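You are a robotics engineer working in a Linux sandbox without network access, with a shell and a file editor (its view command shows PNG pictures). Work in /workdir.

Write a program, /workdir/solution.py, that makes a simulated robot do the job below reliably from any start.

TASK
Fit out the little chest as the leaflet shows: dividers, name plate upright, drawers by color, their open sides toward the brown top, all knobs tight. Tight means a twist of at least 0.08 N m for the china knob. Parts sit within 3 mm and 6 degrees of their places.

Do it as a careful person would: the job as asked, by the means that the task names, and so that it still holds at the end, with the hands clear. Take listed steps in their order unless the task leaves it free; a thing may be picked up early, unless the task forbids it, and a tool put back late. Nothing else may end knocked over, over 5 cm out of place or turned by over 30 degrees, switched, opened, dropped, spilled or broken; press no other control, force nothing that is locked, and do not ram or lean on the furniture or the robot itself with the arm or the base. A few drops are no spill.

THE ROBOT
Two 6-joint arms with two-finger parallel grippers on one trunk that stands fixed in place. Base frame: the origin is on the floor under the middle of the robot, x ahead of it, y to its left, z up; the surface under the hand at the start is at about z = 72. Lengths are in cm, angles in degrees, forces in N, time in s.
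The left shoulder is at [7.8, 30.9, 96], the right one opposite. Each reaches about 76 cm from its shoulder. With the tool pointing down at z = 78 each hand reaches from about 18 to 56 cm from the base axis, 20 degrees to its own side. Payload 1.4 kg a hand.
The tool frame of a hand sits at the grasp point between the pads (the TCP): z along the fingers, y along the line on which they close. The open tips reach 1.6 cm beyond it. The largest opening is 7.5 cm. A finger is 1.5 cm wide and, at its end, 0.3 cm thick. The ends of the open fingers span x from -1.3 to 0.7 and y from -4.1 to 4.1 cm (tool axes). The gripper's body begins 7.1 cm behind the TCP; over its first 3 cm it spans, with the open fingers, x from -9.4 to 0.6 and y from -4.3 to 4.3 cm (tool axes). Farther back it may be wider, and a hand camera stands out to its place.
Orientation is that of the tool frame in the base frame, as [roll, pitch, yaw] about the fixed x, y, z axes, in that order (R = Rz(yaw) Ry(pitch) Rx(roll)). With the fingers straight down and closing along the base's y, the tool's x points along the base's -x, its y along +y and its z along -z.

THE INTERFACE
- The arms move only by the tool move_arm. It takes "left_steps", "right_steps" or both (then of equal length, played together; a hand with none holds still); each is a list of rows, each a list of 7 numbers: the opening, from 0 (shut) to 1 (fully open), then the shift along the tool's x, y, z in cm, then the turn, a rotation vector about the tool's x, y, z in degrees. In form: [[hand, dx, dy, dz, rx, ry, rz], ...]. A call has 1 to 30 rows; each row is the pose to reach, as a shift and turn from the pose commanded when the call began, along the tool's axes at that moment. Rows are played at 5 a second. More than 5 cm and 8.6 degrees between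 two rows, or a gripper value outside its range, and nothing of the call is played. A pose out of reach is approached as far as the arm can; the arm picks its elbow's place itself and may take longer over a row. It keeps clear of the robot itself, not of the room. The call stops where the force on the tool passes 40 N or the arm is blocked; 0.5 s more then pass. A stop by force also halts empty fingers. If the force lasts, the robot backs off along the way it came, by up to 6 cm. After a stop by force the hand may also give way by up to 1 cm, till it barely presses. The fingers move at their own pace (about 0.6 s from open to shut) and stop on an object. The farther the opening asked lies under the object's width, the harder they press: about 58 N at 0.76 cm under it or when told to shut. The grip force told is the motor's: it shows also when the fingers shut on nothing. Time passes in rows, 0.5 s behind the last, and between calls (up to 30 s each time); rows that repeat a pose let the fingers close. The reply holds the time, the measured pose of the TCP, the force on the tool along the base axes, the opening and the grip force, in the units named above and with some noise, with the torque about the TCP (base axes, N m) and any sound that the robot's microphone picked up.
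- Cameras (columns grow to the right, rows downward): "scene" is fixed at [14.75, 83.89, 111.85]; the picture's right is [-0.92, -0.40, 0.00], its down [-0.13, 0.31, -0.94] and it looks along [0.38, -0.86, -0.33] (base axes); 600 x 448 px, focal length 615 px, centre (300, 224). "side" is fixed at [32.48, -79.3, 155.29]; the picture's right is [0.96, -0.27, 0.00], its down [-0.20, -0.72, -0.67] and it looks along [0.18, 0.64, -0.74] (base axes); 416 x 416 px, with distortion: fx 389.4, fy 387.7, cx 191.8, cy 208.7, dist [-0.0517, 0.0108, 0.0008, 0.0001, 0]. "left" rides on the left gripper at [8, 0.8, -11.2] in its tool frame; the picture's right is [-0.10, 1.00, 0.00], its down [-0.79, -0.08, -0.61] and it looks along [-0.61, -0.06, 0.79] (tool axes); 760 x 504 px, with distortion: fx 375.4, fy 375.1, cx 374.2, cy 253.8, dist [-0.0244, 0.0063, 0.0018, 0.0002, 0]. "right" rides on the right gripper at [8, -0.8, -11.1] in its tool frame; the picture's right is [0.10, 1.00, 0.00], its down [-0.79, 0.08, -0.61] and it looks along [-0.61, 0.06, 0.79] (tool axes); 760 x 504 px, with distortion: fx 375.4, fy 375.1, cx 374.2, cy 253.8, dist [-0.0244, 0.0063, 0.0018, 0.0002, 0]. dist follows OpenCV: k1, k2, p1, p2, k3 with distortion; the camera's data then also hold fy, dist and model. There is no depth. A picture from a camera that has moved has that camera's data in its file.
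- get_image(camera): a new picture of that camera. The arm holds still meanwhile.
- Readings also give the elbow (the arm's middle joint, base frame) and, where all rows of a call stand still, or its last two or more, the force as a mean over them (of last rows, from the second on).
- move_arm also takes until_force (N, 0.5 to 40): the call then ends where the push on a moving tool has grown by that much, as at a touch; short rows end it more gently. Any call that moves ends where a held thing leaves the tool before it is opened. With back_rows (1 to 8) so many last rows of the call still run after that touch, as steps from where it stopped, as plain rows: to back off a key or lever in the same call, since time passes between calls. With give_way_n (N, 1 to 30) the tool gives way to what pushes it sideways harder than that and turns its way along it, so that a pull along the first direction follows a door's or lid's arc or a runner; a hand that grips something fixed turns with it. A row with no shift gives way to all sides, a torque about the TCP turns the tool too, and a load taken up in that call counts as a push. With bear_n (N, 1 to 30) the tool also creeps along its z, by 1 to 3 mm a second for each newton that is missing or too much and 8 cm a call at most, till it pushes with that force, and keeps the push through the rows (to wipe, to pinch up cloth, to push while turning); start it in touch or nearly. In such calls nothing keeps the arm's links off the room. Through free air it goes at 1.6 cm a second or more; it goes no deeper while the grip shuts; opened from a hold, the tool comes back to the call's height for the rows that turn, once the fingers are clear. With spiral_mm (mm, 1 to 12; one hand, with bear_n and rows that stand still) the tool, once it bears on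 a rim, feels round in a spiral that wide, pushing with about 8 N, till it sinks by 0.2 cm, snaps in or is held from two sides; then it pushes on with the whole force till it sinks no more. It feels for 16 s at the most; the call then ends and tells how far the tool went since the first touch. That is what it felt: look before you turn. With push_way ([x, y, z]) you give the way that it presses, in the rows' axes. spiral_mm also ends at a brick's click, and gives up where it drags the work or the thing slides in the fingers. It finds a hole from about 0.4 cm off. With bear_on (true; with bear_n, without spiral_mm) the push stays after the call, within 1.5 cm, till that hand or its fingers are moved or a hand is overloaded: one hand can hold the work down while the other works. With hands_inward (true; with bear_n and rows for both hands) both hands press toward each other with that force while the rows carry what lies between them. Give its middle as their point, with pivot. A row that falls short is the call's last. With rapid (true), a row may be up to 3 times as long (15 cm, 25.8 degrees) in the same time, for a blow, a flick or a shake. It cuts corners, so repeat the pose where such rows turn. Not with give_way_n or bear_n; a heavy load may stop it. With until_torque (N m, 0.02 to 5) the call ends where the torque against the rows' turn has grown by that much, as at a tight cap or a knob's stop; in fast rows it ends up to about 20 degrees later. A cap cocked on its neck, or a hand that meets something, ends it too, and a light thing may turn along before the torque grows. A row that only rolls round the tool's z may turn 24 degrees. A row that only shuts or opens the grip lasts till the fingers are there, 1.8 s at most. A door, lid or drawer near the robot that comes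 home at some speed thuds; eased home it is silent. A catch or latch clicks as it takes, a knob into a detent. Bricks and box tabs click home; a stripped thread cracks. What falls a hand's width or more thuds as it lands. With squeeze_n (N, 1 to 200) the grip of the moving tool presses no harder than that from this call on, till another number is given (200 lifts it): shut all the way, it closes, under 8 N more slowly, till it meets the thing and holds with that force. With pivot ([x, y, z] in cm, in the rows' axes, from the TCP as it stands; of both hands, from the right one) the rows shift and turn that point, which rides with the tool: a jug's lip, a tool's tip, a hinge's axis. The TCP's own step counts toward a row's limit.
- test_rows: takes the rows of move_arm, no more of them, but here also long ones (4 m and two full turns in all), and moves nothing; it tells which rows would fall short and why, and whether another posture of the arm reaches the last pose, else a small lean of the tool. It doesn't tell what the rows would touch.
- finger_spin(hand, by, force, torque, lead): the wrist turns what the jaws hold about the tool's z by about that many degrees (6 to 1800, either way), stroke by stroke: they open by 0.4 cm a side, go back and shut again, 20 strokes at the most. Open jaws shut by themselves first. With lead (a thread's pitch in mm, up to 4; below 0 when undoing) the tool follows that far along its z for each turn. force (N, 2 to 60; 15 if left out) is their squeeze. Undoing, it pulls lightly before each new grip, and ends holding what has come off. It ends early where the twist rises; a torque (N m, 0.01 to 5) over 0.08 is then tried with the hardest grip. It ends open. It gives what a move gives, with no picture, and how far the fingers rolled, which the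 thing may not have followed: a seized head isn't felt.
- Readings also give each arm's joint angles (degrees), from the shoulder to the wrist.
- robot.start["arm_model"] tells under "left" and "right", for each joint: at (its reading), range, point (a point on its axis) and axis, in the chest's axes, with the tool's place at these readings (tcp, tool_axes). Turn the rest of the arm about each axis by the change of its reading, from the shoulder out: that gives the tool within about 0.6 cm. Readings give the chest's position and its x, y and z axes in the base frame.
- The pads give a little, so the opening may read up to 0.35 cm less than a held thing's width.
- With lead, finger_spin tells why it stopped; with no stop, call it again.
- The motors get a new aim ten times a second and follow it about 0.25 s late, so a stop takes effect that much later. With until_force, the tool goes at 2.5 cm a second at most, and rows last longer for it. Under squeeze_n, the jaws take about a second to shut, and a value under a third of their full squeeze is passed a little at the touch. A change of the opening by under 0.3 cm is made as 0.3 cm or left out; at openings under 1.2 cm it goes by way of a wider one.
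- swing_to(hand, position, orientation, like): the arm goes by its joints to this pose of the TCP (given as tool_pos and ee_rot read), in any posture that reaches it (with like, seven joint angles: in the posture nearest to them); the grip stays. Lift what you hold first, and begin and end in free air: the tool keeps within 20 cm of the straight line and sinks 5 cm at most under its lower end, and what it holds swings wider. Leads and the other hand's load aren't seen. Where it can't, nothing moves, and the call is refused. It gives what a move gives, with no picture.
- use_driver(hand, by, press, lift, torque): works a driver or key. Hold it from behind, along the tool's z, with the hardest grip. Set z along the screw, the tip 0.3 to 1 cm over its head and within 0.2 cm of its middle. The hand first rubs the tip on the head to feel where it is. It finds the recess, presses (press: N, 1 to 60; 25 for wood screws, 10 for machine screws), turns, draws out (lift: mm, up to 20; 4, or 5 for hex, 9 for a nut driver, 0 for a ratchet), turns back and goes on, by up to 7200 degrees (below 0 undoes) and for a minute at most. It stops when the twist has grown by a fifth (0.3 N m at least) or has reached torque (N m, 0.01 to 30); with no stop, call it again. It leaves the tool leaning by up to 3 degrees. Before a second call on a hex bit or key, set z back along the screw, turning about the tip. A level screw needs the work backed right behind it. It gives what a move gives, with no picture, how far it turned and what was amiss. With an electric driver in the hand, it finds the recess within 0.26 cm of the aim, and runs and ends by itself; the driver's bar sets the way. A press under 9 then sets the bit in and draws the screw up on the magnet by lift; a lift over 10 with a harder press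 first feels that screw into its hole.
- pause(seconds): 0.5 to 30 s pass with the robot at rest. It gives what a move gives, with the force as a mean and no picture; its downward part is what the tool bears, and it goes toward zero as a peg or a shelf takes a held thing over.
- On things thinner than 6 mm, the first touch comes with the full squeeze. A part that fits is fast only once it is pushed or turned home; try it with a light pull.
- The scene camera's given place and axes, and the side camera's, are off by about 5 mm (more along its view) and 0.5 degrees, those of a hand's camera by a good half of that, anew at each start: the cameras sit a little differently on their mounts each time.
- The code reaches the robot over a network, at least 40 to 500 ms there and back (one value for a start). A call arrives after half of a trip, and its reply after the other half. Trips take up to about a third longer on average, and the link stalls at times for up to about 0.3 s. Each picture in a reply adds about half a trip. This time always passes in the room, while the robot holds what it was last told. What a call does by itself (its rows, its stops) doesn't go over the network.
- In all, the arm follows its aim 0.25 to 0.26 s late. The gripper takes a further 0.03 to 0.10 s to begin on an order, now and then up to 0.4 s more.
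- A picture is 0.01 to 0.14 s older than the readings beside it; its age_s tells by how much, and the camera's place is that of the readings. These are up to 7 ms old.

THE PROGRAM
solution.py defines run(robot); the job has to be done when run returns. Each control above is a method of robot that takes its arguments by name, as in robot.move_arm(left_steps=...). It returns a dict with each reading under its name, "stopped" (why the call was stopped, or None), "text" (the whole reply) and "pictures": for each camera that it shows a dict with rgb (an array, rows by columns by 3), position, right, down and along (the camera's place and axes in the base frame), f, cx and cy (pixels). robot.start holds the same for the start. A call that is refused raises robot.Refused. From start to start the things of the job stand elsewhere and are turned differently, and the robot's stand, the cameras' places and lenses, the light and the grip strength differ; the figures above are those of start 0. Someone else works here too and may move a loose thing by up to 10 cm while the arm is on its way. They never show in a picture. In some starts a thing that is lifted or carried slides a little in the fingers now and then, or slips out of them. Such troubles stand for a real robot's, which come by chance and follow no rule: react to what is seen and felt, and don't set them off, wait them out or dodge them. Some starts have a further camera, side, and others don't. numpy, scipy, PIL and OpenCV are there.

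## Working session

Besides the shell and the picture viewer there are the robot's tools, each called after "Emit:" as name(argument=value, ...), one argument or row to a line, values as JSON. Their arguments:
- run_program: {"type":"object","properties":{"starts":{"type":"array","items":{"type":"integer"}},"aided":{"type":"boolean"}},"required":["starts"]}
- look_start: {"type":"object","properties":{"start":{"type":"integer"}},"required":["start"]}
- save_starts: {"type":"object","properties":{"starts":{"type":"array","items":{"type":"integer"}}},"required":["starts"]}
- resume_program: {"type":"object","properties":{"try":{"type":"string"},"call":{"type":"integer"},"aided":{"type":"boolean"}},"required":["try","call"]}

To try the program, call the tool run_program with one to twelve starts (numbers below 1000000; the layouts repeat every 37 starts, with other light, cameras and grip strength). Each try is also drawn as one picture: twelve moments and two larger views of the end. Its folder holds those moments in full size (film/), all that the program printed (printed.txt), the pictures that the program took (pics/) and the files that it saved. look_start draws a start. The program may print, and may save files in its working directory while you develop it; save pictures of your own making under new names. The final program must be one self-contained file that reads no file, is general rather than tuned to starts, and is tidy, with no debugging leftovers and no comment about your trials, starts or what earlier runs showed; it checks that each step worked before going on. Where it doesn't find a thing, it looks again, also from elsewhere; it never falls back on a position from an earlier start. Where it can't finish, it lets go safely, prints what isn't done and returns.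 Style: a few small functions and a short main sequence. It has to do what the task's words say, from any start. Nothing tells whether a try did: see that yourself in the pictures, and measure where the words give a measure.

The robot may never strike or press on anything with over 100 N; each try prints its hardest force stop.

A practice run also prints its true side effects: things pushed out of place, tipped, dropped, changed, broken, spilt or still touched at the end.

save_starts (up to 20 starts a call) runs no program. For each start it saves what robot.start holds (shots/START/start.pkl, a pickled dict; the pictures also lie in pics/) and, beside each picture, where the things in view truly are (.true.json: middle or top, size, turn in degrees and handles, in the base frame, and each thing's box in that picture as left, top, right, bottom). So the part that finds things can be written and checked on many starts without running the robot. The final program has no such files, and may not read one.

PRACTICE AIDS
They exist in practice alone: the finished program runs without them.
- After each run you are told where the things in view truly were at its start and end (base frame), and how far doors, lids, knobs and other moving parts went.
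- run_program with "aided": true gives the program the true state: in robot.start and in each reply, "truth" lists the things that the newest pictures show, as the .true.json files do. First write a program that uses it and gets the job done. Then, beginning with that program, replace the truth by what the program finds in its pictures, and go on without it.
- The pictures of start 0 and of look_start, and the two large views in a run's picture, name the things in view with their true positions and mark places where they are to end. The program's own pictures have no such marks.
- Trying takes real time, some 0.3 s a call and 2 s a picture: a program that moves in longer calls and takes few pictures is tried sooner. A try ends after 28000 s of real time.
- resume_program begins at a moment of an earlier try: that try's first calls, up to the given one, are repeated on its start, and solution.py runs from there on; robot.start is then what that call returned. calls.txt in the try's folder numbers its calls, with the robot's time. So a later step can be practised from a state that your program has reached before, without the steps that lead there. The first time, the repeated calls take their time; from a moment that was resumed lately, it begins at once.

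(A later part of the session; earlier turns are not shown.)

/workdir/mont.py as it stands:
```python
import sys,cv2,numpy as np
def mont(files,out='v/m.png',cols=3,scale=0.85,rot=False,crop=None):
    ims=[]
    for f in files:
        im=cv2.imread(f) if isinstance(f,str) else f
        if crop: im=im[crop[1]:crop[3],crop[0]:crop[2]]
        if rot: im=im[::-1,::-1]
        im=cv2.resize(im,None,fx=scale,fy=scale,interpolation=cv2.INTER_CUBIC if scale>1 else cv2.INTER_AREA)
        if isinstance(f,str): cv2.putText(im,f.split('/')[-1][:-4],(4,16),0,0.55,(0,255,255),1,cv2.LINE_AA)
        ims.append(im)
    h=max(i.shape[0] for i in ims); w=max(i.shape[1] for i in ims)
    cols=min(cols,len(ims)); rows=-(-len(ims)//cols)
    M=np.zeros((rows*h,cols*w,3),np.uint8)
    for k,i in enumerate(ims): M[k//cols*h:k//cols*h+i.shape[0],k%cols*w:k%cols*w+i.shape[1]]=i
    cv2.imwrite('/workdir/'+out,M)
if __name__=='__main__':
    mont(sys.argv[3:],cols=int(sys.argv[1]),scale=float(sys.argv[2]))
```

```bash
cd /workdir && cat src/85_fit* src/90_main* dev_log.py
```

```text
# ---------------------------------------------------------------- fitting

def spiral(rows, radius, heights):
    """Offsets that wind outward and back to the middle, at heights given for parts of the way."""
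    parts = np.linspace(0, 1, rows)
    radii = radius * np.interp(parts, [0, 0.25, 0.8, 1], [0, 0.3, 1, 0])
    angles = 0.75 * np.arange(rows)
    return shift(radii * np.cos(angles), radii * np.sin(angles), np.interp(parts, *zip(*heights)))


def slide_divider(hold):
    """Sets the near end into its groove, then lowers the far end and slides the divider down."""
    arm, half = hold.arm, hold.part.kind.shape.bounds[1, 0]
    rows = np.arange(22)

    def near_end(x, y, z, raised, yaw=0):
        return shift(x - half, y, RIM - FLOOR + z) @ turn("z", yaw) @ turn("y", -raised / half / 2) @ shift(half)

    def near_end_seen():
        hold.look(hovering=False)
        return place(hold.offset, (-half, 0, 0))

    for attempt in range(8):
        if attempt % 2 == 0:
            hold.see_from_side()
            travel(hold.bench, arm, hold.at(near_end(0, 0, 3.5, 1.5)))
        hold.hover(near_end(0, 0, 1.4, 1.5))
        feeling = 0.2 * np.sin(rows * 2 * np.pi / 9) * (rows < 18)
        arm.shake(hold.at(near_end(0, feeling, np.interp(rows, [0, 3, 21], [0.9, 0.2, -1.1]), 1.5)))
        _, across, height = near_end_seen()
        if height < RIM - FLOOR - 0.4 and abs(across) < 0.14:
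            raised = np.interp(rows, [0, 2, 21], [1.5, 1, -0.45])
            arm.shake(hold.at(near_end(-0.2, 0, -1.1, raised, 0.1 / half * np.sin(rows * 2 * np.pi / 7))))
            near_end_seen()
            if hold.sink(2.4, 1.2, -0.2):
                return
        arm.line(shift(z=RIM - FLOOR + 1.5 - place(hold.offset, (-half, 0, 0))[2]) @ arm.tool, step=1)
    raise Trouble("it doesn't enter the grooves")


def lower_into(hold, entry, offsets, enough):
    """Hovers over the seat and feels the way down by the offsets, till the part has sunk to a height."""
    travel(hold.bench, hold.arm, hold.at(shift(z=entry + 3.5)))
    for _ in range(6):
        hold.hover(shift(z=entry + 1.6))
        hold.arm.shake(hold.at(offsets))
        hold.look(hovering=False)
        if enough(hold):
            return
        hold.arm.line(shift(z=entry + 1.5 - hold.offset[2, 3]) @ hold.arm.tool, step=1)
    raise Trouble("it doesn't go in")


def slide_drawer(hold):
    """The fingers let go above the other drawers, and it slides down the rest of the way."""
    lower_into(hold, 4.3, spiral(22, 0.15, [(0, 5.3), (0.15, 4.6), (1, 3.0)]), lambda hold: hold.offset[2, 3] < 3.8)
    hold.arm.shake(hold.at(shift(z=np.linspace(3.0, 1.0, 10))))


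def pin_plate(hold):
    offsets = spiral(44, 0.2, [(0, 1.7), (0.07, 1.0), (0.3, -0.1), (1, -0.6)])
    twists = turn("z", 1.5 * DEG * np.sin(np.arange(44) * 2 * np.pi / 11) * (np.arange(44) < 38))
    lower_into(hold, 0.75, offsets @ twists, lambda hold: hold.offset[2, 3] < 0.4)


def see_front(hold, view, lift=0.0):
    """Fits the front of the drawer under a knob's seat, lifted by so much."""
    bench = hold.bench
    drawer = min((part for part in bench.fitted() if part.kind in DRAWERS),
                 key=lambda part: norm((part.seat - hold.seat)[:2, 3]))
    spread = np.array([0.15, 0.15, 0.1 if lift else 0.05, 0.3 * DEG, 0.3 * DEG, 2 * DEG])
    return fit_shape(FRONT, drawer.pose @ shift(z=lift), view, spread, (4, 3, 2), bench.covers(drawer, bench.chest))


def caught_stud(hold):
    """Tries the knob with a light pull: on its stud, it takes the drawer along."""
    before = hold.offset[2, 3]
    if before > 1.3:
        return False
    hold.arm.shake(hold.at(shift(z=np.linspace(before, before + 1.3, 8))))
    view = hold.look(hovering=False)
    lift = hold.offset[2, 3] - before
    return see_front(hold, view, lift).evidence > see_front(hold, view).evidence


def rolled(hold, start, end, height):
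    """Joint angles that turn the hand about the knob's seat, from one roll of the wrist to another."""
    yaws = np.arange(-180, 180) * DEG
    rolls = hold.arm.solve(hold.at(standing(0, 0, height, yaws)))[:, 5]
    order = np.argsort(rolls)
    wanted = np.linspace(start, end, int(abs(end - start) / (7.4 * DEG)) + 2)[1:]
    return hold.arm.solve(hold.at(standing(0, 0, height, np.interp(wanted, rolls[order], np.unwrap(yaws[order])))))


def regrip(hold, roll, look):
    arm = hold.arm
    arm.set_gap(5, rows=2)
    arm.send(rolled(hold, arm.aim[5], roll, 0.5))
    if look:
        hold.look(hovering=False)
    arm.play(rolled(hold, roll, roll, 0.4))
    arm.set_gap(0, rows=6, squeeze_n=20)
    if not 1.9 < arm.gap < 2.6:
        raise Trouble("the knob isn't on its stud")


def screw_knob(hold):
    """Sets the knob on its stud and turns it, stroke by stroke, till the fingers slip on it."""
    arm, end = hold.arm, 106 * DEG
    lower_into(hold, 1.0, spiral(44, 0.25, [(0, 2), (0.07, 1.3), (0.33, 0), (1, -0.3)]), caught_stud)
    arm.shake(hold.at(shift(z=np.linspace(1.7, 0, 8))))
    hold.bench.hold = None
    for stroke in range(24):
        stopped = arm.send(rolled(hold, min(arm.aim[5], end - 10 * DEG), end, -0.4), until_torque=0.12, squeeze_n=20)
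        if stopped:
            regrip(hold, min(arm.aim[5], 60 * DEG), True)
            arm.play(rolled(hold, arm.aim[5], arm.aim[5] + 35 * DEG, -0.4))
            if arm.reply[arm.name + "_torque"][2] > 0.17:
                return
        regrip(hold, -end, stroke % 3 == 0)
    raise Trouble("it doesn't get tight")


def height_in_chest(bench, part, view):
    """How far above its seat a view shows a fitted part, or None if it isn't there."""
    see_chest(bench, view)
    shape = FRONT if part.kind in DRAWERS else part.kind.shape
    spread = np.array([0.08, 0.08, 0.25, 1.5 * DEG, 1.5 * DEG, 2 * DEG])
    fits = [fit_shape(shape, part.pose @ shift(z=z), view, spread, (5, 3, 2), bench.covers(part))
            for z in np.arange(0, 2.6, 0.5)]
    fit = max(fits, key=lambda fit: fit.evidence + 0.1 * fit.count * (fit is fits[0]))
    return (invert(part.pose) @ fit.pose)[2, 3] if fit.quality > DOUBTFUL else None


def press_home(bench, part, arm):
    """Presses a part down with the shut fingertips, beside its middle."""
    top = place(part.pose, (1.5, 0, part.shape.boxes[0, 1, 2] if part.kind in DRAWERS else part.shape.bounds[1, 2]))
    tools = pointing_down(*top, np.arange(0, 360, 15) * DEG, 11 * DEG) @ shift(z=-1.6)
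    tool = tools[reach_costs(arm, tools, 4).argmin()]
    arm.opening = 0.0
    travel(bench, arm, shift(z=4) @ tool)
    arm.shake(shift(z=np.linspace(3.5, -1.2, 16)) @ tool)
    arm.line(shift(z=6) @ tool)


def check_seated(bench, part, arm):
    """Looks whether a fitted part is home, and presses it if it stands high. If it is elsewhere, it is loose again."""
    height = height_in_chest(bench, part, arm.look())
    for _ in range(3):
        if height is not None and height < 0.3:
            return
        if height is not None and part.kind is not KNOBS:
            press_home(bench, part, arm)
        height = height_in_chest(bench, part, view_of(bench, part.middle))
    if height is None or height >= 0.3:
        part.seat = None
        raise Trouble("it isn't home")


# ---------------------------------------------------------------- the job

CELLS = [shift(x * CELL_X, y * CELL_Y / 2) for y in (1, -1) for x in (-1, 0, 1)]
STEPS = [(slide_divider, [(LONG, shift(z=FLOOR))]),
         (slide_divider, [(SHORT, standing(x * CELL_X / 2, 0, FLOOR, 90 * DEG)) for x in (-1, 1)]),
         (pin_plate, [(NAME_PLATE, shift(0, 6.85, RIM))]),
         (slide_drawer, [(kind, shift(z=0.95) @ cell) for kind, cell in zip(DRAWERS, CELLS)]),
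         (screw_knob, [(KNOBS, shift(z=6.15) @ cell) for cell in CELLS])]


def open_jobs(bench, steps=STEPS):
    done = [part.seat for part in bench.fitted()] if bench else []
    return [(kind, seat) for _, jobs in steps for kind, seat in jobs if not any(seat is one for one in done)]


def take_stock(arms):
    for arm in arms:
        arm.swing(rest_pose(arm))
    chest, views = calibrate(arms)
    bench = Bench(arms, chest, find_boards(views))
    for kind in KINDS:
        find_parts(bench, kind, views)
    return bench


def fit_part(bench, kind, seat, insert):
    """Brings a part of the kind to its seat, by way of the table if it must be turned or change hands."""
    part = None
    for _ in range(6):
        part = locate(bench, kind, part)
        move = plan_move(bench, part, bench.chest.pose @ seat)
        hold = pick_up(bench, part, move)
        if move.final:
            insert(hold)
            hold.let_go()
            part.seat, part.pose = seat, bench.chest.pose @ seat
            return check_seated(bench, part, move.arm)
        set_down(hold, move.goal)


def do_step(bench, step):
    """Tries the step's jobs in turn till all are done. Tells whether they are."""
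    for _ in range(5):
        for kind, seat in open_jobs(bench, [step]):
            try:
                fit_part(bench, kind, seat, step[0])
            except (Trouble, bench.arms[0].robot.Refused) as trouble:
                print(f"{kind.name}: {trouble}")
                recover(bench)
        if not open_jobs(bench, [step]):
            return True
    return False


def run(robot):
    arms, bench = [Arm(robot, "right"), Arm(robot, "left")], None
    try:
        bench = take_stock(arms)
        bring_chest(bench, open_jobs(bench))
        all(do_step(bench, step) for step in STEPS)
        for arm in arms:
            park(arm)
    except (Trouble, robot.Refused) as trouble:
        print("Stopped:", trouble)
    missing = [kind.name for kind, _ in open_jobs(bench)]
    print("Not fitted: " + ", ".join(missing) if missing else "The chest is fitted out.")
# development wrapper: logging only
import pickle,time,traceback
np.set_printoptions(precision=2,suppress=True,linewidth=220)
DEV={'n':0,'t':0,'truth':None,'bench':None,'cps':[]}
LOG=[]
def say(*a): print('%d/%ds'%(DEV['n'],DEV['t']),*a,flush=True)
def tw(p): t=to_twist(p); return np.r_[t[:3],t[3:]/DEG]
class Rec:
    def __init__(s,robot): s.r=robot; s.start=robot.start; s.Refused=robot.Refused; s.last=robot.start
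    def __getattr__(s,n):
        def f(**k):
            try: s.last=getattr(s.r,n)(**k)
            except s.Refused as e: say('REFUSED',n,e); raise
            DEV['n']+=1; DEV['t']=s.last.get('time',DEV['t']) or DEV['t']
            if s.last.get('stopped'): say('  stop:',s.last['stopped'][:110])
            for l in s.last.get('text','').split('\n'):
                if 'sound' in l or 'heard' in l: say('  ',l[:100])
            return s.last
        return f
_look=Arm.look
def look(a,masked=True):
    v=_look(a,masked); p=a.robot.last['pictures'][a.name]; v.n=len(LOG); DEV['truth']=a.robot.last.get('truth')
    b=DEV['bench']
    LOG.append(dict(call=DEV['n'],h=a.name,joints=a.joints,aim=a.aim,gap=a.gap,pic=dict(p,rgb=cv2.imencode('.jpg',p['rgb'],[1,95,cv2.IMWRITE_JPEG_SAMPLING_FACTOR,cv2.IMWRITE_JPEG_SAMPLING_FACTOR_444])[1]),masked=masked,truth=DEV['truth'],fits=[],parts=snapshot(b) if b else None)); return v
Arm.look=look
def snapshot(b): return [(p.kind.name,p.pose,p.seat,p.kind.shape.bounds[1,0]) for p in b.parts]
def note(v,shape,pose): LOG[v.n]['fits'].append(([k for k in 'CHEST LONG_DIVIDER SHORT_DIVIDER PLATE DRAWER FRONT KNOB'.split() if globals()[k] is shape][0],pose))
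def tru(part):
    T=[t for t in DEV['truth'] or [] if part.kind.name.split()[0] in t['name']]
    if not T: return ''
    t=min(T,key=lambda t:norm(np.array(t['centre'])-part.middle)); return 'T%s y%d t%d'%(t['centre'],t['yaw'],t['tilt'])
def wrap(owner,name,after=None,before=None):
    d=globals() if owner is None else None
    f=d[name] if d else getattr(owner,name)
    def g(*a,**k):
        s=before(*a,**k) if before else None
        r=f(*a,**k)
        if after: after(r,s,*a,**k)
        return r
    if d: d[name]=g
    else: setattr(owner,name,g)
def pdesc(p): return '%s %s l%d y%d'%(p.kind.name,p.middle.round(1),lean_of(p.pose)/DEG,yaw_of(p.pose)/DEG)
def mdesc(m,kind):
    g=m.grip.pose; return '%s w%.1f slant%d lean%d roll%d room%d -> %s %s l%d'%(m.arm.name,m.grip.width,round(np.arccos(np.clip(-g[2,2],-1,1))/DEG),round(to_twist(invert(m.part@g)@m.tool)[3]/DEG),m.arm.solve(m.tool)[5]/DEG,m.arm.room(m.tool)/DEG,'SEAT' if m.final else 'stand',m.goal[:2,3].round(1),lean_of(m.goal)/DEG)
LAST={}
wrap(None,'best_fit',lambda r,s,shape,*a,**k: LAST.__setitem__('bf',r))
wrap(None,'recognize',lambda r,s,*a,**k: LAST.__setitem__('rec',r))
wrap(None,'direction_vote',lambda r,s,kind,pose,views,*a: (say(' close q%.2f vote %.1f pics'%(LAST['rec'].quality,r),[v.n for v in views]),[note(v,kind.shape,pose) for v in views]))
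wrap(None,'locate',lambda r,s,*a,**k: say('LOCATE',pdesc(r),tru(r)))
wrap(None,'search',None,lambda b,kind,near: (say('SEARCH',kind.name),_rc(b)))
wrap(None,'plan_move',lambda r,s,b,p,*a: say(' plan',mdesc(r,p.kind)))
wrap(None,'plan_drag',lambda r,s,b,*a: say('DRAG',b.chest.pose[:2,3],round(yaw_of(b.chest.pose)/DEG),r and mdesc(r,FRAME)+' yaw %d'%(yaw_of(r.goal)/DEG)))
wrap(None,'paint_match',lambda r,s,*a: LAST.__setitem__('pm',r))
wrap(None,'sight_again',lambda r,s,b,p,v,rad: (note(v,p.kind.shape,p.pose),say('  sight #%d'%v.n,(p.pose-s)[:3,3],'paint %.2f'%LAST.get('pm',0))),lambda b,p,v,rad: p.pose)
wrap(None,'grasp',lambda r,s,b,p,m: say('  grasped',tw(invert(p.pose@invert(m.part)@m.tool)@m.arm.tool),'gap',m.arm.gap))
wrap(Hold,'fit',lambda r,s,*a: LAST.setdefault('hq',[]).append(round(r.quality,2)))
wrap(Hold,'see_from_side',lambda r,s,h: say('  SIDE #%d'%(len(LOG)-1),LAST.pop('hq'),tw(invert(s)@LAST['slid'])),lambda h: h.grasped)
wrap(Hold,'fit_slid',lambda r,s,h,v: (LAST.__setitem__('slid',invert(h.arm.tool)@r.pose),note(v,h.part.kind.shape,r.pose)))
wrap(Hold,'sink',lambda r,s,h,*a: say('   sink',r,tw(h.offset),tru(h.part)))
def _rc(b):
    DEV['troubles']=DEV.get('troubles',0)+1
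    if DEV['troubles']>globals().get('MAXT',7) or DEV['t']>4500: raise SystemError('too many troubles')
wrap(None,'recover',None,_rc)
def _sp(r,s,h,v,*a): note(v,h.part.kind.shape,h.part.pose); LAST['inhand']='q%s %s'%(np.array(LAST.pop('hq')),tw(invert(PADS)@h.inner@h.move.grip.pose@PADS).round(1)); 
wrap(Hold,'see_part',_sp)
wrap(None,'pick_up',lambda r,s,*a: say('  held #%d'%(len(LOG)-1),LAST['inhand'],'gap',r.arm.gap))
wrap(None,'see_chest',lambda r,s,b,v: (note(v,CHEST,b.chest.pose),LAST.__setitem__('mv',tw(invert(s)@b.chest.pose)[[0,1,5]].round(1))),lambda b,v: b.chest.pose)
wrap(Hold,'look',lambda r,s,h,hovering=True: say('   #%d'%r.n,'off',tw(h.offset),'cq%.2f'%LAST['bf'].quality,LAST['mv'],LAST['inhand'] if hovering else '',tru(h.part)))
wrap(None,'see_front',lambda r,s,h,v,lift=0: (note(v,FRONT,r.pose),say('    front q%.2f lift %.1f'%(r.quality,lift))))
wrap(None,'height_in_chest',lambda r,s,b,p,v: say('  HEIGHT #%d'%v.n,p.kind.name,r and round(r,2),tru(p)))
wrap(None,'regrip',None,lambda h,roll,look: say('    stroke to %d tz %.2f F %s'%(h.arm.joints[5]/DEG,h.arm.reply[h.arm.name+'_torque'][2],h.arm.reply[h.arm.name+'_force'])))
wrap(Hold,'let_go',None,lambda h,*a: say('  let go tz %.2f'%h.arm.reply[h.arm.name+'_torque'][2],h.arm.reply[h.arm.name+'_force']))
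def checkpoint(b,tag):
    DEV['bench']=b; DEV['cps'].append(dict(call=DEV['n'],tag=tag,parts=snapshot(b),boards=b.boards,arms={a.name:(a.errors,a.mount,a.read_mount,a.white,a.opening) for a in b.arms})); say('CP',len(DEV['cps'])-1,tag)
wrap(None,'fit_part',None,lambda b,kind,*a: checkpoint(b,kind.name))
wrap(None,'bring_chest',None,lambda b,*a: (checkpoint(b,'drag'),[say('  ',pdesc(p)) for p in b.parts] if 0 else say('stock',len(b.parts))))
def restore(robot,cp):
    arms=[]
    for h in ('right','left'):
        a=Arm.__new__(Arm); a.robot=robot; a.name=h; a.side=1 if h=='left' else -1
        a.errors,a.mount,a.read_mount,a.white,a.opening=cp['arms'][h]
        a.take_reply(robot.pause(seconds=.5)); a.aim=a.joints; a.reset_aim(); arms.append(a)
    b=Bench(arms,cp['parts'][0][1],cp['boards']); K={k.name:k for k in KINDS}
    for n,pose,seat,half in cp['parts'][1:]:
        if seat is not None: seat=min((s for _,jobs in STEPS for k,s in jobs),key=lambda s:abs(s-seat).sum())
        b.parts.append(Part(K[n] if n in K else Kind('rails',(LONG if half>6 else SHORT).rails),pose,seat))
    return b
_run=run
def run(robot):
    robot=Rec(robot); t0=time.time()
    try:
        if 'STATE' in globals():
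            b=restore(robot,STATE)
            if STATE['tag']=='drag': bring_chest(b,open_jobs(b))
            all(do_step(b,s) for s in STEPS[:globals().get('UPTO',9)]); [park(a) for a in b.arms]
        else: _run(robot)
    except Exception: traceback.print_exc()
    finally:
        b=DEV['bench']
        pickle.dump(dict(log=LOG,cps=DEV['cps'],arms={a.name:(a.errors,a.mount,a.read_mount) for a in b.arms} if b else None,white={a.name:a.white for a in b.arms} if b else None),open('data.pkl','wb'))
        say('END real %ds pics %d open %s'%(time.time()-t0,len(LOG),[k.name for k,_ in open_jobs(b)]))
```

```bash
cd /workdir && ls -la runs/031*/data.pkl runs/030*/data.pkl; grep -n "CP" runs/031_start5/printed.txt | tail -12; awk '/CP 11 /,0' runs/031_start5/printed.txt | cut -c1-200 | head -190
```

```text
-rw-r--r-- 1 agent agent 20898990 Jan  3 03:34 runs/030_start5/data.pkl
-rw-r--r-- 1 agent agent 35894172 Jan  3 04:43 runs/031_start10/data.pkl
-rw-r--r-- 1 agent agent 22562485 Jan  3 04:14 runs/031_start2/data.pkl
-rw-r--r-- 1 agent agent 30472555 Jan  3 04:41 runs/031_start26/data.pkl
-rw-r--r-- 1 agent agent 31098607 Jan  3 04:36 runs/031_start33/data.pkl
-rw-r--r-- 1 agent agent 30546515 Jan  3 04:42 runs/031_start5/data.pkl
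-rw-r--r-- 1 agent agent 30756686 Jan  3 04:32 runs/031_start7/data.pkl
121:374/706s CP 8 green drawer
134:406/757s CP 9 pink drawer
147:439/815s CP 10 teal drawer
175:515/949s CP 11 grey drawer
194:560/1027s CP 12 teal drawer
222:636/1162s CP 13 teal drawer
242:685/1250s CP 14 knob
249:711/1285s CP 15 knob
293:798/1460s CP 16 knob
323:890/1720s CP 17 knob
359:990/2019s CP 18 knob
418:1083/2212s CP 19 knob
515/949s CP 11 grey drawer
522/958s  close q0.72 vote 2.0 pics [160, 161]
522/958s LOCATE grey drawer [28.6 35.6 75.5] l0 y31 T[28.6, 35.2, 76.0] y31 t0
522/958s  plan left w4.9 slant0 lean0 roll-16 room38 -> SEAT [43.5 -0.1] l7
527/967s   sight #162 [0.   0.12 0.27] paint 0.99
529/968s   sight #163 [-0.01  0.03  0.02] paint 0.97
531/974s   grasped [ 0.17  0.08  0.14 -0.17  0.45  0.23] gap 4.79
534/977s   held #164 q[0.92] [-0.2 -0.  -0.1  0.2 -0.8  0.1] gap 4.79
538/982s    #165 off [-1.05  0.48  6.98 -6.13 -1.48 -0.22] cq0.76 [ 1.3  0.3 -0.1] q[0.93] [-0.2  0.  -0.1  0.2 -0.8 -0. ] T[43.7, 1.1, 82.9] y6 t7
540/988s    #166 off [-0.35  0.16  5.22  0.43  0.72 -0.34] cq0.80 [0.2 0.1 0.3] q[0.9] [-0.2  0.  -0.1 -0.1 -0.7 -0.1] T[44.6, 0.4, 81.1] y6 t1
542/993s    #167 off [ 0.27 -0.11  4.31 -0.76  0.16  0.01] cq0.79 [-0.  -0.1 -0.1]  T[45.1, 0.2, 80.2] y6 t1
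545/996s    #168 off [-0.17  0.43  5.07  0.51 -0.13  0.19] cq0.80 [-0.2  0.  -0.2] q[0.9] [-0.2  0.  -0.2  0.  -0.9 -0. ] T[44.7, 0.7, 81.0] y6 t0
547/1001s    #169 off [ 0.1   0.04  6.4  -0.22 -0.16 -0.21] cq0.83 [ 0.1 -0.1  0.2] q[0.9] [-0.2  0.  -0.2 -0.1 -0.9  0. ] T[45.0, 0.4, 82.3] y6 t1
549/1007s    #170 off [ 0.24 -0.13  4.27 -0.36 -0.26 -0.05] cq0.78 [0.  0.1 0.1]  T[45.1, 0.2, 80.2] y6 t1
552/1010s    #171 off [-0.18  0.23  5.16  0.6   0.42  0.01] cq0.80 [ 0.  -0.1 -0. ] q[0.92] [-0.2  0.  -0.2 -0.2 -1.2 -0.1] T[44.7, 0.5, 81.1] y6 t0
554/1015s    #172 off [ 0.13 -0.33  6.24 -0.42 -1.24  0.01] cq0.78 [-0.   0.1 -0.1] q[0.92] [-0.2  0.  -0.2 -0.1 -1.2 -0. ] T[45.0, 0.0, 82.2] y6 t1
556/1021s    #173 off [-0.01 -0.01  2.99 -0.19  1.19 -0.04] cq0.77 [0.  0.  0.2]  T[44.9, 0.3, 78.9] y6 t1
557/1024s   let go tz -0.09 [3.0, -2.5, 1.8]
560/1027s   HEIGHT #174 grey drawer 0.07 T[44.8, 0.5, 76.0] y7 t0
560/1027s CP 12 teal drawer
568/1038s  close q0.83 vote 2.0 pics [175, 176]
568/1038s LOCATE teal drawer [29.6 16.6 74.6] l0 y0 T[29.5, 16.6, 75.1] y-1 t0
568/1038s  plan left w4.9 slant0 lean0 roll-27 room47 -> SEAT [39. -0.] l1
573/1047s   sight #177 [-0.07  0.14  0.23] paint 1.00
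575/1049s   sight #178 [ 0.02  0.03 -0.01] paint 1.00
577/1055s   grasped [ 0.08  0.01 -0.02 -0.11  0.27  0.11] gap 4.79
580/1058s   held #179 q[0.86] [-0.1  0.   0.   0.1 -0.1 -0.1] gap 4.79
584/1062s    #180 off [ 0.28  0.01  6.21  3.48  0.46 -0.24] cq0.94 [ 0.  -0.3 -0.1] q[0.91] [-0.1 -0.   0.  -0.   0.2 -0. ] T[39.4, 0.2, 82.5] y7 t0
586/1067s    #181 off [-0.42 -0.14  5.45  2.59  0.07 -0.35] cq0.87 [0.4 0.  0.3] q[0.89] [-0.1  0.   0.  -0.   0.   0. ] T[39.0, 0.4, 81.9] y7 t4
588/1072s    #182 off [-0.97 -0.19  3.82  0.41  0.23  0.37] cq0.86 [ 0.8 -0.1 -0.3]  T[39.4, 0.4, 80.3] y7 t6
591/1075s    #183 off [-1.09 -0.05  5.2   0.56  0.65 -0.16] cq0.87 [0.4 0.1 0.3] q[0.93] [-0.1  0.   0.  -0.1  0.  -0. ] T[39.5, 0.7, 81.7] y7 t6
593/1080s    #184 off [0.8  0.07 5.63 0.76 0.23 0.25] cq0.94 [-1.  -0.1 -0.1] q[0.95] [-0.1  0.   0.   0.1 -0.  -0.1] T[40.5, 1.0, 82.1] y7 t6
595/1086s    #185 off [ 0.52  0.06  5.08 -1.01 -0.14  0.37] cq0.94 [-0.3 -0.  -0.2]  T[40.0, 0.9, 81.5] y7 t8
598/1088s    #186 off [ 0.1   0.16  5.38 -0.62  0.27  0.05] cq0.86 [-0.  0.  0.] q[0.98] [-0.1  0.   0.   0.  -0.2 -0.1] T[39.6, 0.9, 81.7] y7 t7
600/1094s    #187 off [-0.32  0.13  5.89  0.11  0.18 -0.39] cq0.94 [0.1 0.1 0.3] q[0.96] [-0.1  0.   0.   0.  -0.2 -0.1] T[39.1, 0.8, 82.3] y7 t6
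602/1099s    #188 off [ 0.11 -0.13  4.94  0.01 -0.23  0.23] cq0.94 [-0.1 -0.1 -0.2]  T[39.6, 0.6, 81.4] y7 t6
605/1102s    #189 off [-0.02 -0.03  5.33  0.39  0.19  0.28] cq0.88 [0.1 0.1 0.2] q[0.97] [-0.1  0.   0.  -0.  -0.2 -0.1] T[39.5, 0.7, 81.8] y7 t6
607/1107s    #190 off [ 0.22  0.14  6.11 -0.82 -0.01  0.06] cq0.95 [-0.2 -0.  -0.1] q[0.96] [-0.1  0.   0.  -0.  -0.2 -0.1] T[39.6, 0.9, 82.4] y7 t6
609/1113s    #191 off [-0.11  0.07  4.95  0.82  0.17  0.09] cq0.87 [ 0.1 -0.1 -0.1]  T[39.5, 0.8, 81.4] y7 t6
612/1115s    #192 off [-0.02  0.04  5.28  0.61  0.38  0.09] cq0.88 [0.  0.1 0.2] q[0.94] [-0.1  0.   0.  -0.  -0.2 -0. ] T[39.5, 0.7, 81.7] y7 t6
614/1121s    #193 off [ 0.28  0.15  6.03 -1.11  0.09  0.29] cq0.95 [-0.3 -0.  -0.1] q[0.96] [-0.1  0.   0.  -0.  -0.2 -0.1] T[39.6, 0.9, 82.3] y7 t6
616/1126s    #194 off [ 0.23 -0.38  4.81  0.49 -0.81 -0.01] cq0.85 [ 0.1 -0.   0. ]  T[39.6, 0.3, 81.4] y7 t6
619/1129s    #195 off [-0.03 -0.2   5.14  0.45 -0.2   0.  ] cq0.86 [0.2 0.1 0.2] q[0.91] [-0.1  0.   0.   0.  -0.1 -0.1] T[39.4, 0.5, 81.6] y7 t6
621/1134s    #196 off [ 0.32  0.33  6.03 -0.65  0.02  0.24] cq0.94 [-0.2 -0.  -0.2] q[0.96] [-0.1  0.   0.  -0.  -0.2 -0.1] T[39.6, 1.1, 82.3] y7 t6
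623/1140s    #197 off [ 0.12 -0.16  4.87  0.59 -0.67  0.18] cq0.86 [ 0.1 -0.1 -0.1]  T[39.6, 0.5, 81.4] y7 t6
teal drawer: it doesn't go in
630/1154s   let go tz 0.00 [1.6, -0.5, 0.3]
636/1162s CP 13 teal drawer
643/1171s  close q0.77 vote 2.0 pics [199, 200]
643/1171s LOCATE teal drawer [29.9 16.6 74.6] l0 y0 T[29.8, 16.6, 75.1] y0 t0
643/1171s  plan left w4.9 slant0 lean0 roll-27 room48 -> SEAT [39.5 -0.3] l6
648/1180s   sight #201 [-0.03  0.18  0.22] paint 1.00
650/1181s   sight #202 [-0.03  0.04 -0.01] paint 1.00
652/1187s   grasped [ 0.13 -0.08  0.04 -0.02  0.26  0.01] gap 4.79
655/1190s   held #203 q[0.83] [-0.1  0.  -0.   0.  -0.   0. ] gap 4.79
659/1194s    #204 off [ 0.66  0.23  6.48 -0.6  -0.52 -0.41] cq0.92 [-0.1 -0.   0. ] q[0.96] [-0.1  0.  -0.  -0.   0.   0. ] T[40.0, 1.1, 82.8] y7 t7
661/1199s    #205 off [-0.64  0.78  6.62 -3.44  0.04  0.04] cq0.63 [0.4 0.1 0.1] q[0.86] [-0.1  0.  -0.1 -0.1 -0.4 -0. ] T[39.1, 0.8, 81.6] y7 t5
663/1205s    #206 off [-0.01  0.37  6.37 -1.9  -0.42  0.04] cq0.00 [-0.   0.1  0. ]  T[39.9, 0.2, 81.2] y7 t2
666/1209s    #207 off [ 0.22 -0.21  6.15  1.11 -0.25  0.13] cq0.49 [ 0.   0.1 -0.2] q[0.92] [-0.1  0.  -0.  -0.2 -0.5 -0. ] T[40.2, -0.3, 81.3] y7 t1
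668/1215s    #208 off [ 0.12 -0.18  6.22 -0.63 -0.32 -0.21] cq0.49 [0.2 0.  0.2] q[0.92] [-0.1  0.  -0.  -0.3 -0.5 -0. ] T[40.1, -0.2, 81.3] y7 t2
670/1221s    #209 off [ 0.09 -0.23  6.13 -0.68 -0.91  0.04] cq0.97 [-0. -0. -0.]  T[40.1, -0.2, 81.3] y7 t3
673/1224s    #210 off [ 3.54 -0.02  3.11  9.03  0.91  1.05] cq0.70 [-3.4 -0.7 -1. ] q[0.95] [-0.1  0.  -0.  -0.2 -0.6 -0. ] T[39.9, -0.1, 81.3] y7 t2
675/1230s    #211 off [-2.67 -0.01  7.35 -4.17 -2.61 -1.9 ] cq0.80 [2.  1.  1.9] q[0.91] [-0.1  0.  -0.  -0.2 -0.7 -0.1] T[35.9, 0.7, 83.7] y6 t11
678/1237s    #212 off [ 0.51 -0.34  3.25 -1.05  1.22  0.73] cq0.89 [-0.1  0.1 -0.9]  T[39.0, 0.2, 79.8] y8 t8
679/1240s   let go tz -0.02 [-1.2, 1.8, 3.5]
682/1244s   HEIGHT #213 teal drawer None T[38.9, 0.1, 79.2] y7 t7
685/1250s   HEIGHT #214 teal drawer -0.02 T[38.9, 0.1, 79.2] y7 t7
685/1250s CP 14 knob
692/1257s  close q0.60 vote inf pics [215, 216]
700/1272s  close q0.70 vote inf pics [217, 218]
700/1272s LOCATE knob [41.9 -8.1 73.4] l0 y0 T[41.8, -7.9, 73.2] y157 t0
700/1272s  plan left w2.3 slant11 lean0 roll30 room10 -> SEAT [32.5  4.1] l0
704/1277s   sight #219 [0.01 0.12 0.1 ] paint 0.97
knob: it isn't where it was
711/1285s CP 15 knob
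718/1293s  close q0.54 vote inf pics [221, 222]
726/1306s  close q0.26 vote inf pics [223, 224]
735/1326s  close q0.67 vote inf pics [225, 226]
735/1326s LOCATE knob [ 41.6 -15.5  74.3] l0 y0 T[41.4, -15.4, 74.1] y50 t0
735/1326s  plan right w2.3 slant11 lean0 roll17 room40 -> SEAT [38.3  4.8] l0
740/1334s   sight #227 [ 0.05 -0.03  0.02] paint 1.00
742/1335s   sight #228 [ 0.08 -0.11  0.08] paint 0.99
744/1341s   grasped [-0.06  0.05  0.02 -0.05 -0.14 -0.07] gap 2.16
747/1344s   held #229 q[0.57 0.69] [ 0.1  0.  -0.   0.   0.1  0. ] gap 2.16
751/1349s     front q0.05 lift 0.0
751/1349s    #230 off [-1.17 -0.86  3.36  5.45 -0.2  -0.23] cq0.74 [1.3 0.1 0.4] q[0.7 0.7] [ 0.1  0.   0.   0.1  0.3 -0. ] T[38.5, 4.7, 82.6] y56 t1
753/1355s     front q0.08 lift 0.0
753/1355s    #231 off [-0.2  -0.02  2.75  1.04 -1.55 -1.24] cq0.54 [ 0.  -0.1  1.2] q[0.67 0.69] [ 0.1  0.   0.   0.2  0.5 -0. ] T[40.4, 6.1, 81.5] y56 t4
756/1367s    #232 off [0.25 0.18 0.49 1.3  1.06 0.86] cq0.76 [ 0.3 -0.1 -1. ]  T[41.0, 6.1, 79.4] y57 t4
758/1370s    #233 off [-0.55 -0.15  1.43 -0.04  0.63 -0.05] cq0.78 [ 0.4  0.  -0. ]  T[40.6, 5.9, 80.4] y56 t6
758/1370s     front q0.14 lift 0.9
758/1370s     front q0.05 lift 0.0
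761/1372s     front q0.12 lift 0.0
761/1372s    #234 off [-1.18  0.71  3.55 -0.44 -0.35 -0.13] cq0.71 [ 1.4 -0.1 -0.1] q[0.63 0.65] [ 0.   0.   0.2  0.2  0.6 -0. ] T[41.5, 6.7, 82.1] y56 t5
763/1378s     front q0.24 lift 0.0
763/1378s    #235 off [-1.17 -0.57  1.84  1.57  0.37 -0.11] cq0.79 [ 0.9 -0.1  0.2] q[0.61 0.66] [ 0.1  0.   0.1  0.   0.5 -0. ] T[42.8, 5.8, 81.0] y56 t5
766/1390s    #236 off [-0.72 -0.29  1.15  0.44 -1.14  0.15] cq0.73 [ 0.2 -0.   0. ]  T[43.5, 6.0, 80.3] y57 t5
768/1393s    #237 off [-1.72 -0.98  1.23 -0.08  0.67  0.24] cq0.74 [ 0.2  0.  -0.2]  T[42.6, 5.3, 80.5] y57 t5
768/1393s     front q0.44 lift 0.1
768/1393s     front q0.44 lift 0.0
771/1395s     front q0.07 lift 0.0
771/1395s    #238 off [-1.33 -1.2   1.33  0.22  0.72  0.16] cq0.77 [-0.5  0.1  0. ] q[0.61 0.63] [ 0.1  0.   0.1 -0.1  0.1  0. ] T[42.3, 5.0, 80.5] y57 t6
773/1401s     front q0.45 lift 0.0
773/1401s    #239 off [-1.58 -1.02  2.23 -0.27  0.01 -0.22] cq0.81 [ 0.3 -0.   0.1] q[0.65 0.71] [ 0.   0.   0.1  0.2  0.3 -0. ] T[42.5, 5.3, 81.4] y56 t6
776/1413s    #240 off [-0.13 -0.73  0.25  0.38 -0.25  0.18] cq0.74 [-0.8  0.1 -0. ]  T[43.1, 5.5, 79.5] y57 t5
778/1416s    #241 off [-1.39 -0.58  1.59 -0.37 -0.11 -0.21] cq0.78 [0.7 0.1 0.1]  T[42.6, 5.6, 80.8] y57 t5
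778/1416s     front q0.31 lift 1.3
778/1416s     front q0.46 lift 0.0
781/1419s     front q0.06 lift 0.0
781/1419s    #242 off [-1.37 -0.92  1.49  0.2   0.43 -0.11] cq0.79 [-0.1 -0.2 -0.2] q[0.63 0.68] [ 0.   0.   0.1  0.1  0.3 -0. ] T[42.4, 5.4, 80.7] y57 t5
783/1425s     front q0.40 lift 0.0
783/1425s    #243 off [-2.29 -1.18  1.63 -0.93  0.06 -0.04] cq0.77 [0.8 0.2 0.1] q[0.64 0.63] [ 0.1  0.   0.  -0.1  0.   0. ] T[42.1, 4.9, 80.8] y57 t6
786/1436s    #244 off [-0.31 -0.81  0.28  0.82 -0.61  0.1 ] cq0.84 [-0.7 -0.1 -0. ]  T[43.4, 5.3, 79.4] y57 t4
788/1439s    #245 off [-1.12 -1.04  1.04  0.61  0.31 -0.12] cq0.79 [-0.   0.1  0.1]  T[42.6, 5.0, 80.2] y57 t5
788/1439s     front q0.31 lift 0.8
788/1439s     front q0.19 lift 0.0
790/1445s     stroke to 105 tz 0.05 F [4.9, 5.5, 4.4]
knob: the chest isn't where it was
798/1460s CP 16 knob
804/1468s  close q0.00 vote inf pics [247, 248]
811/1481s  close q0.09 vote inf pics [249, 250]
818/1492s  close q0.77 vote inf pics [251, 252]
818/1492s LOCATE knob [42.  -7.8 73.4] l0 y0 T[41.8, -7.9, 73.2] y157 t0
818/1492s  plan left w2.3 slant11 lean0 roll30 room10 -> SEAT [48.4  6.8] l5
823/1503s   sight #253 [-0.17 -0.22  0.1 ] paint 0.97
825/1505s   sight #254 [-0.15 -0.09  0.08] paint 0.95
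827/1511s   grasped [ 0.16  0.02 -0.07  0.15  0.14 -0.19] gap 2.19
830/1514s   held #255 q[0.62 0.64] [-0.2 -0.   0.2  0.1  0.2 -0. ] gap 2.19
834/1520s     front q0.90 lift 0.0
834/1520s    #256 off [ 4.14  0.43  3.99 -6.3  -1.44 -0.38] cq0.82 [-4.2  0.4 -0.4] q[0.47 0.48] [-0.2 -0.   0.2  0.1  0.2 -0. ] T[48.2, 6.8, 83.3] y-116 t7
836/1527s     front q0.75 lift 0.0
836/1527s    #257 off [ 0.29  0.13  2.24 -0.48  0.56  0.18] cq0.79 [-0.1 -0.  -0.1] q[0.62 0.64] [-0.2 -0.   0.3  0.1  0.2 -0. ] T[44.1, 5.8, 81.6] y-115 t0
839/1539s    #258 off [ 0.08 -0.08  0.92  0.15 -0.35 -0.08] cq0.77 [ 0.  -0.1 -0.1]  T[44.0, 5.7, 80.3] y-115 t1
841/1541s    #259 off [-0.35  0.21  1.19  0.62  0.59 -0.2 ] cq0.79 [0.  0.  0.1]  T[43.6, 5.9, 80.6] y-115 t1
841/1541s     front q1.00 lift 0.3
841/1541s     front q0.75 lift 0.0
843/1550s     stroke to 105 tz 0.10 F [-8.9, 4.5, 2.5]
846/1559s    #260 off [ 0.24  0.07  0.47  0.6  -0.11 63.92] cq0.87 [-0.3 -0.2 -0.4]  T[44.2, 5.7, 80.0] y97 t0
849/1572s     stroke to 105 tz 0.08 F [-4.0, 2.6, -0.3]
854/1593s     stroke to 105 tz 0.09 F [-3.1, 2.9, 2.9]
859/1615s     stroke to 105 tz 0.06 F [-3.8, 4.6, 2.9]
862/1624s    #261 off [-0.28 -0.61  1.21 -0.28 -0.07 63.8 ] cq0.90 [ 0.2  0.4 -0.2]  T[44.1, 5.5, 79.8] y-175 t1
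865/1637s     stroke to 105 tz 0.06 F [-7.0, 2.9, 2.8]
870/1657s     stroke to 105 tz 0.04 F [-5.1, 3.2, 3.4]
875/1678s     stroke to 104 tz 0.01 F [0.7, -1.0, 3.0]
878/1686s    #262 off [ 0.16  0.19  0.46 -0.5   0.12 64.95] cq0.88 [-0.3 -0.4 -0.3]  T[44.1, 5.6, 79.6] y-88 t1
881/1699s     stroke to 105 tz 0.11 F [-5.4, 3.3, 1.8]
knob: the knob isn't on its stud
890/1720s CP 17 knob
894/1726s  close q0.00 vote inf pics [263, 264]
902/1745s  close q0.75 vote inf pics [265, 266]
902/1745s LOCATE knob [ 47.  -21.7  74.3] l0 y0 T[46.8, -21.5, 74.1] y28 t0
902/1745s  plan right w2.3 slant11 lean0 roll-50 room34 -> SEAT [32.8 -0.8] l1
907/1754s   sight #267 [-0.    0.14  0.06] paint 0.99
909/1756s   sight #268 [-0.04  0.04  0.07] paint 0.92
911/1762s   grasped [ 0.11 -0.04 -0.03 -0.02 -0.    0.08] gap 2.18
914/1765s   held #269 q[0.66 0.7 ] [-0.1  0.   0.2 -0.2 -1.   0. ] gap 2.18
918/1771s     front q0.82 lift 0.0
918/1771s    #270 off [-0.02  0.37  3.63 -0.02  0.52 -0.31] cq0.87 [0.3 0.3 0.6] q[0.68 0.67] [-0.1  0.   0.1  0.3 -0.  -0. ] T[32.8, -0.4, 83.0] y-24 t1
920/1777s     front q0.77 lift 0.0
920/1777s    #271 off [-0.23 -0.06  2.44 -0.04  0.41  0.23] cq0.86 [ 0.1 -0.  -0.2] q[0.65 0.65] [-0.1  0.   0.1 -0.   0.   0. ] T[32.7, -0.9, 81.8] y-24 t1
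923/1789s    #272 off [ 0.08 -0.01  0.74  0.54 -0.41 -0.01] cq0.80 [-0.1  0.1  0.1]  T[33.0, -0.8, 80.1] y-24 t1
925/1791s    #273 off [ 0.08 -0.    1.43 -0.16  0.17 -0.14] cq0.83 [ 0. -0.  0.]  T[33.0, -0.8, 80.8] y-24 t1
925/1791s     front q0.81 lift 0.7
925/1791s     front q0.45 lift 0.0
927/1798s     stroke to 105 tz 0.04 F [-2.2, -2.2, 2.4]
930/1805s    #274 off [ -0.28  -0.05   0.64  -1.5   -1.77 142.03] cq0.92 [ 0.3 -0.   0.7]  T[33.1, -0.9, 80.0] y-92 t0
933/1818s     stroke to 104 tz 0.07 F [-3.3, -3.6, 4.0]
938/1839s     stroke to 104 tz 0.08 F [-1.7, -1.4, 2.6]
943/1860s     stroke to 105 tz 0.08 F [-7.3, -6.0, 2.7]
946/1868s    #275 off [  0.4   -0.09   1.02  -1.2    0.28 141.43] cq0.92 [-0.1  0.1 -0.1]  T[33.2, -0.8, 79.8] y-7 t0
949/1881s     stroke to 105 tz 0.09 F [-2.7, -2.2, 2.7]
954/1902s     stroke to 105 tz 0.00 F [-3.5, -3.4, 4.3]
959/1922s     stroke to 105 tz 0.10 F [-5.6, -5.8, 3.6]
962/1930s    #276 off [  0.17  -0.16   0.86  -0.71  -0.12 141.65] cq0.92 [ 0.  0. -0.]  T[33.2, -0.8, 79.6] y81 t0
965/1943s     stroke to 104 tz 0.10 F [-1.3, -1.5, 2.0]
970/1964s     stroke to 105 tz 0.09 F [-1.3, 0.7, 4.2]
975/1984s     stroke to 105 tz 0.07 F [-0.1, 0.0, 3.2]
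978/1992s    #277 off [  0.25  -0.16   0.78  -0.78  -0.12 141.47] cq0.91 [-0.1  0.   0. ]  T[33.3, -0.8, 79.5] y167 t0
981/2006s   stop: stopped in row 29 (right hand): the torque grew by the amount asked; the commanded pose is now the measured on
981/2006s     stroke to 94 tz -0.01 F [-2.1, -2.6, 2.2]
984/2009s    #278 off [  0.34   0.17   0.62  -1.02  -0.1  -25.74] cq0.68 [-0.1 -0.1 -0.3]  T[33.2, -0.8, 79.4] y-23 t0
987/2016s   let go tz 0.22 [-0.9, 0.6, 0.6]
990/2019s   HEIGHT #279 knob 0.25 T[33.2, -0.8, 79.4] y-25 t0
990/2019s CP 18 knob
998/2031s  close q0.80 vote inf pics [280, 281]
998/2031s LOCATE knob [ 39.3 -22.1  74.3] l0 y1 T[39.1, -22.1, 74.1] y94 t0
998/2031s  plan right w2.3 slant11 lean0 roll-89 room28 -> SEAT [39.   0.1] l0
1003/2037s   sight #282 [ 0.01 -0.01  0.09] paint 0.98
1005/2039s   sight #283 [-0.01  0.08  0.08] paint 0.97
```

```bash
cd /workdir && cat b1.py b4.py show.py | cut -c1-260
```

```text
# chest fit benchmark
from dl import *
import sys,time,lib
RUNS=['031_start%d'%s for s in (5,11,33,26,2,7,10,13)]
K={k.name:k for k in KINDS+[FRAME]}
def true_chest(e):
    T=[t for t in e['truth'] or [] if 'chest' in t['name']]
    return T and standing(*T[0]['centre'][:2],TABLE,T[0]['yaw']*DEG)@shift(0,-.75)
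def mkbench(d,e,chest=None):
    b=Bench([],e['parts'][0][1],d['cps'][0]['boards'])
    for n,pose,seat,half in e['parts'][1:]:
        b.parts.append(Part(K[n] if n in K else Kind('rails',(LONG if half>6 else SHORT).rails),pose,seat))
    if chest is not None: b.move_chest(chest)
    return b
def cases(run,every=3):
    d=load(run); inner=None; k=0
    for i,e in enumerate(d['log']):
        names=[n for n,_ in e['fits']]
        if 'CHEST' not in names: continue
        tool=true_pose(e['joints'],1 if e['h']=='left' else -1,d['arms'][e['h']][0])
        if names[0]!='CHEST': inner=names[0],invert(tool)@e['fits'][0][1]
        t=true_chest(e); k+=1
        if k%every or not len(t): continue
        b=mkbench(d,e,t)
        bad=any(abs(x['centre'][2]-76)>.6 and norm(np.array(x['centre'][:2])-t[:2,3])<9 and x['centre'][2]<79.6 for x in e['truth'] if 'drawer' in x['name']) and names[0]=='KNOB'
        if inner and e['gap']>.2:
            c=[p for p in b.parts if p.seat is None and p.kind.shape is getattr(lib,inner[0])]
            if c: min(c,key=lambda p:norm(p.pose[:3,3]-tool[:3,3])).pose=tool@inner[1]
        if not bad: yield i,e,view_of(d,e),b,t
if __name__=='__main__':
    rng=np.random.default_rng(0); out=[]
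    for run in RUNS[int(sys.argv[1])::2]:
        R=[];t0=time.time()
        for i,e,v,b,t in cases(run):
            b.move_chest(t@standing(*rng.normal(size=2)*float(sys.argv[2]),0,rng.normal()*DEG))
            try: q=see_chest(b,v)
            except Trouble: q=0
            w=to_twist(invert(t)@b.chest.pose@shift(z=5)); w[2]-=5; w[3:]/=DEG
            old=to_twist(invert(t)@dict(e['fits'])['CHEST']@shift(z=5))
            R.append([i,len(b.fitted()),q or 0,*w,*old[:2]])
        R=np.array(R); med=np.median(R,0); err=norm(R[:,3:5]-med[3:5]); eo=norm(R[:,9:11]-med[3:5])
        print(run,len(R),'%.1fs'%((time.time()-t0)/len(R)),'q',np.percentile(R[:,2],[2,10,50]),'err',np.percentile(err,[50,90,98]),'old',np.percentile(eo,[50,90,98]),'z,tilt,yaw',np.percentile(abs(R[:,5:9]),97,axis=0))
        for r in R[(err>.55)|(R[:,2]<.6)][:6]: print('    ',r)
from b1 import *
from mont import mont
rows=[];ims=[]
for run in RUNS:
    d=load(run)
    for i,e in enumerate(d['log']):
        if e['gap']>.2 or len(e['fits'])!=1 or e['fits'][0][0]!='DRAWER': continue
        pose=e['fits'][0][1]; T=[t for t in e['truth'] if 'drawer' in t['name']]
        if not T: continue
        t=min(T,key=lambda t:norm(np.array(t['centre'])-place(pose,(0,0,3))))
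        if norm(np.array(t['centre'])-place(pose,(0,0,3)))>1.5: continue
        c=np.cos(yaw_of(pose)-t['yaw']*DEG)
        if abs(c)<.9: print('skew',run,i); continue
        v=view_of(d,e); v.white=d['white'][e['h']]; b=mkbench(d,e)
        cov=[(p.pose,p.shape.boxes) for p in b.parts if norm(p.middle-place(pose,(0,0,3)))>2]
        pose=fit_upright(DRAWER,pose,v,(.3,.2,2,2),cov).pose
        eye=place(invert(pose),v.eye); side=np.sign(eye[1]); facing=side*unit(eye-[0,2.2*side,2.5])[1]
        if facing<.25: continue
        z,x=grid(np.arange(4.2,0,-.1),np.arange(-2.55,2.56,.1)); P=carry(pose,np.c_[x,0*x+2.2*side,z])
        tone=v.tones_at(P)[:,0].reshape(42,52); seen=v.shows(P,cov+[(pose,DRAWER.boxes)]).reshape(42,52)
        rows.append((run,i,side*c>0,facing,tone,seen,open_side_vote(v,pose,cov)*side))
pickle.dump(rows,open('v/open.pkl','wb'))
for lab in (True,False):
    for r in sorted([r for r in rows if r[2]==lab],key=lambda r:r[6]*(1 if lab else -1))[:36]:
        im=cv2.cvtColor((np.exp(r[4])*170*(.4+.6*r[5])).clip(0,255).astype(np.uint8),8); im=cv2.resize(im,None,fx=2.3,fy=2.3); cv2.putText(im,'%.1f f%.1f'%(r[6],r[3]),(2,12),0,.45,(0,255,0) if lab else (0,0,255),1); ims.append(np.pad(im,((1,1),(1,1),(0,0))))
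mont(ims,cols=12,scale=1); print(len(rows),sum(r[2] for r in rows))
from dl import *
from mont import mont
import sys,lib
def show(run,idx,cols=3,scale=.8,box=None,dots=True):
    d=load(run); ims=[]
    for i in idx or range(len(d['log'])):
        e=d['log'][i]; v=view_of(d,e); s=max(scale,1); im=cv2.resize(v.raw[:,:,::-1],None,fx=s,fy=s,interpolation=cv2.INTER_CUBIC)
        for k,(n,pose) in enumerate(e['fits'] if dots else []):
            P,_=getattr(lib,n).edges(place(invert(pose),v.eye)); P=carry(pose,P); P=P[v.shows(P)]
            for q in (v.project(P)+.5)*s-.5: cv2.circle(im,tuple(q.round().astype(int)),int(s>1.4),[(0,255,0),(255,0,0),(0,0,255)][k%3],-1)
        im=np.ascontiguousarray(im[::-1,::-1])
        if box: im=im[int(box[1]*s):int(box[3]*s),int(box[0]*s):int(box[2]*s)].copy()
        cv2.putText(im,f"{i} c{e['call']}",(4,20),0,.7,(0,255,255),2); ims.append(im)
    mont(ims,cols=cols,scale=min(scale,1))
if __name__=='__main__':
    a=sys.argv; show(a[1],eval(a[2]) if len(a)>2 else None,*(eval(x) for x in a[3:]))
```

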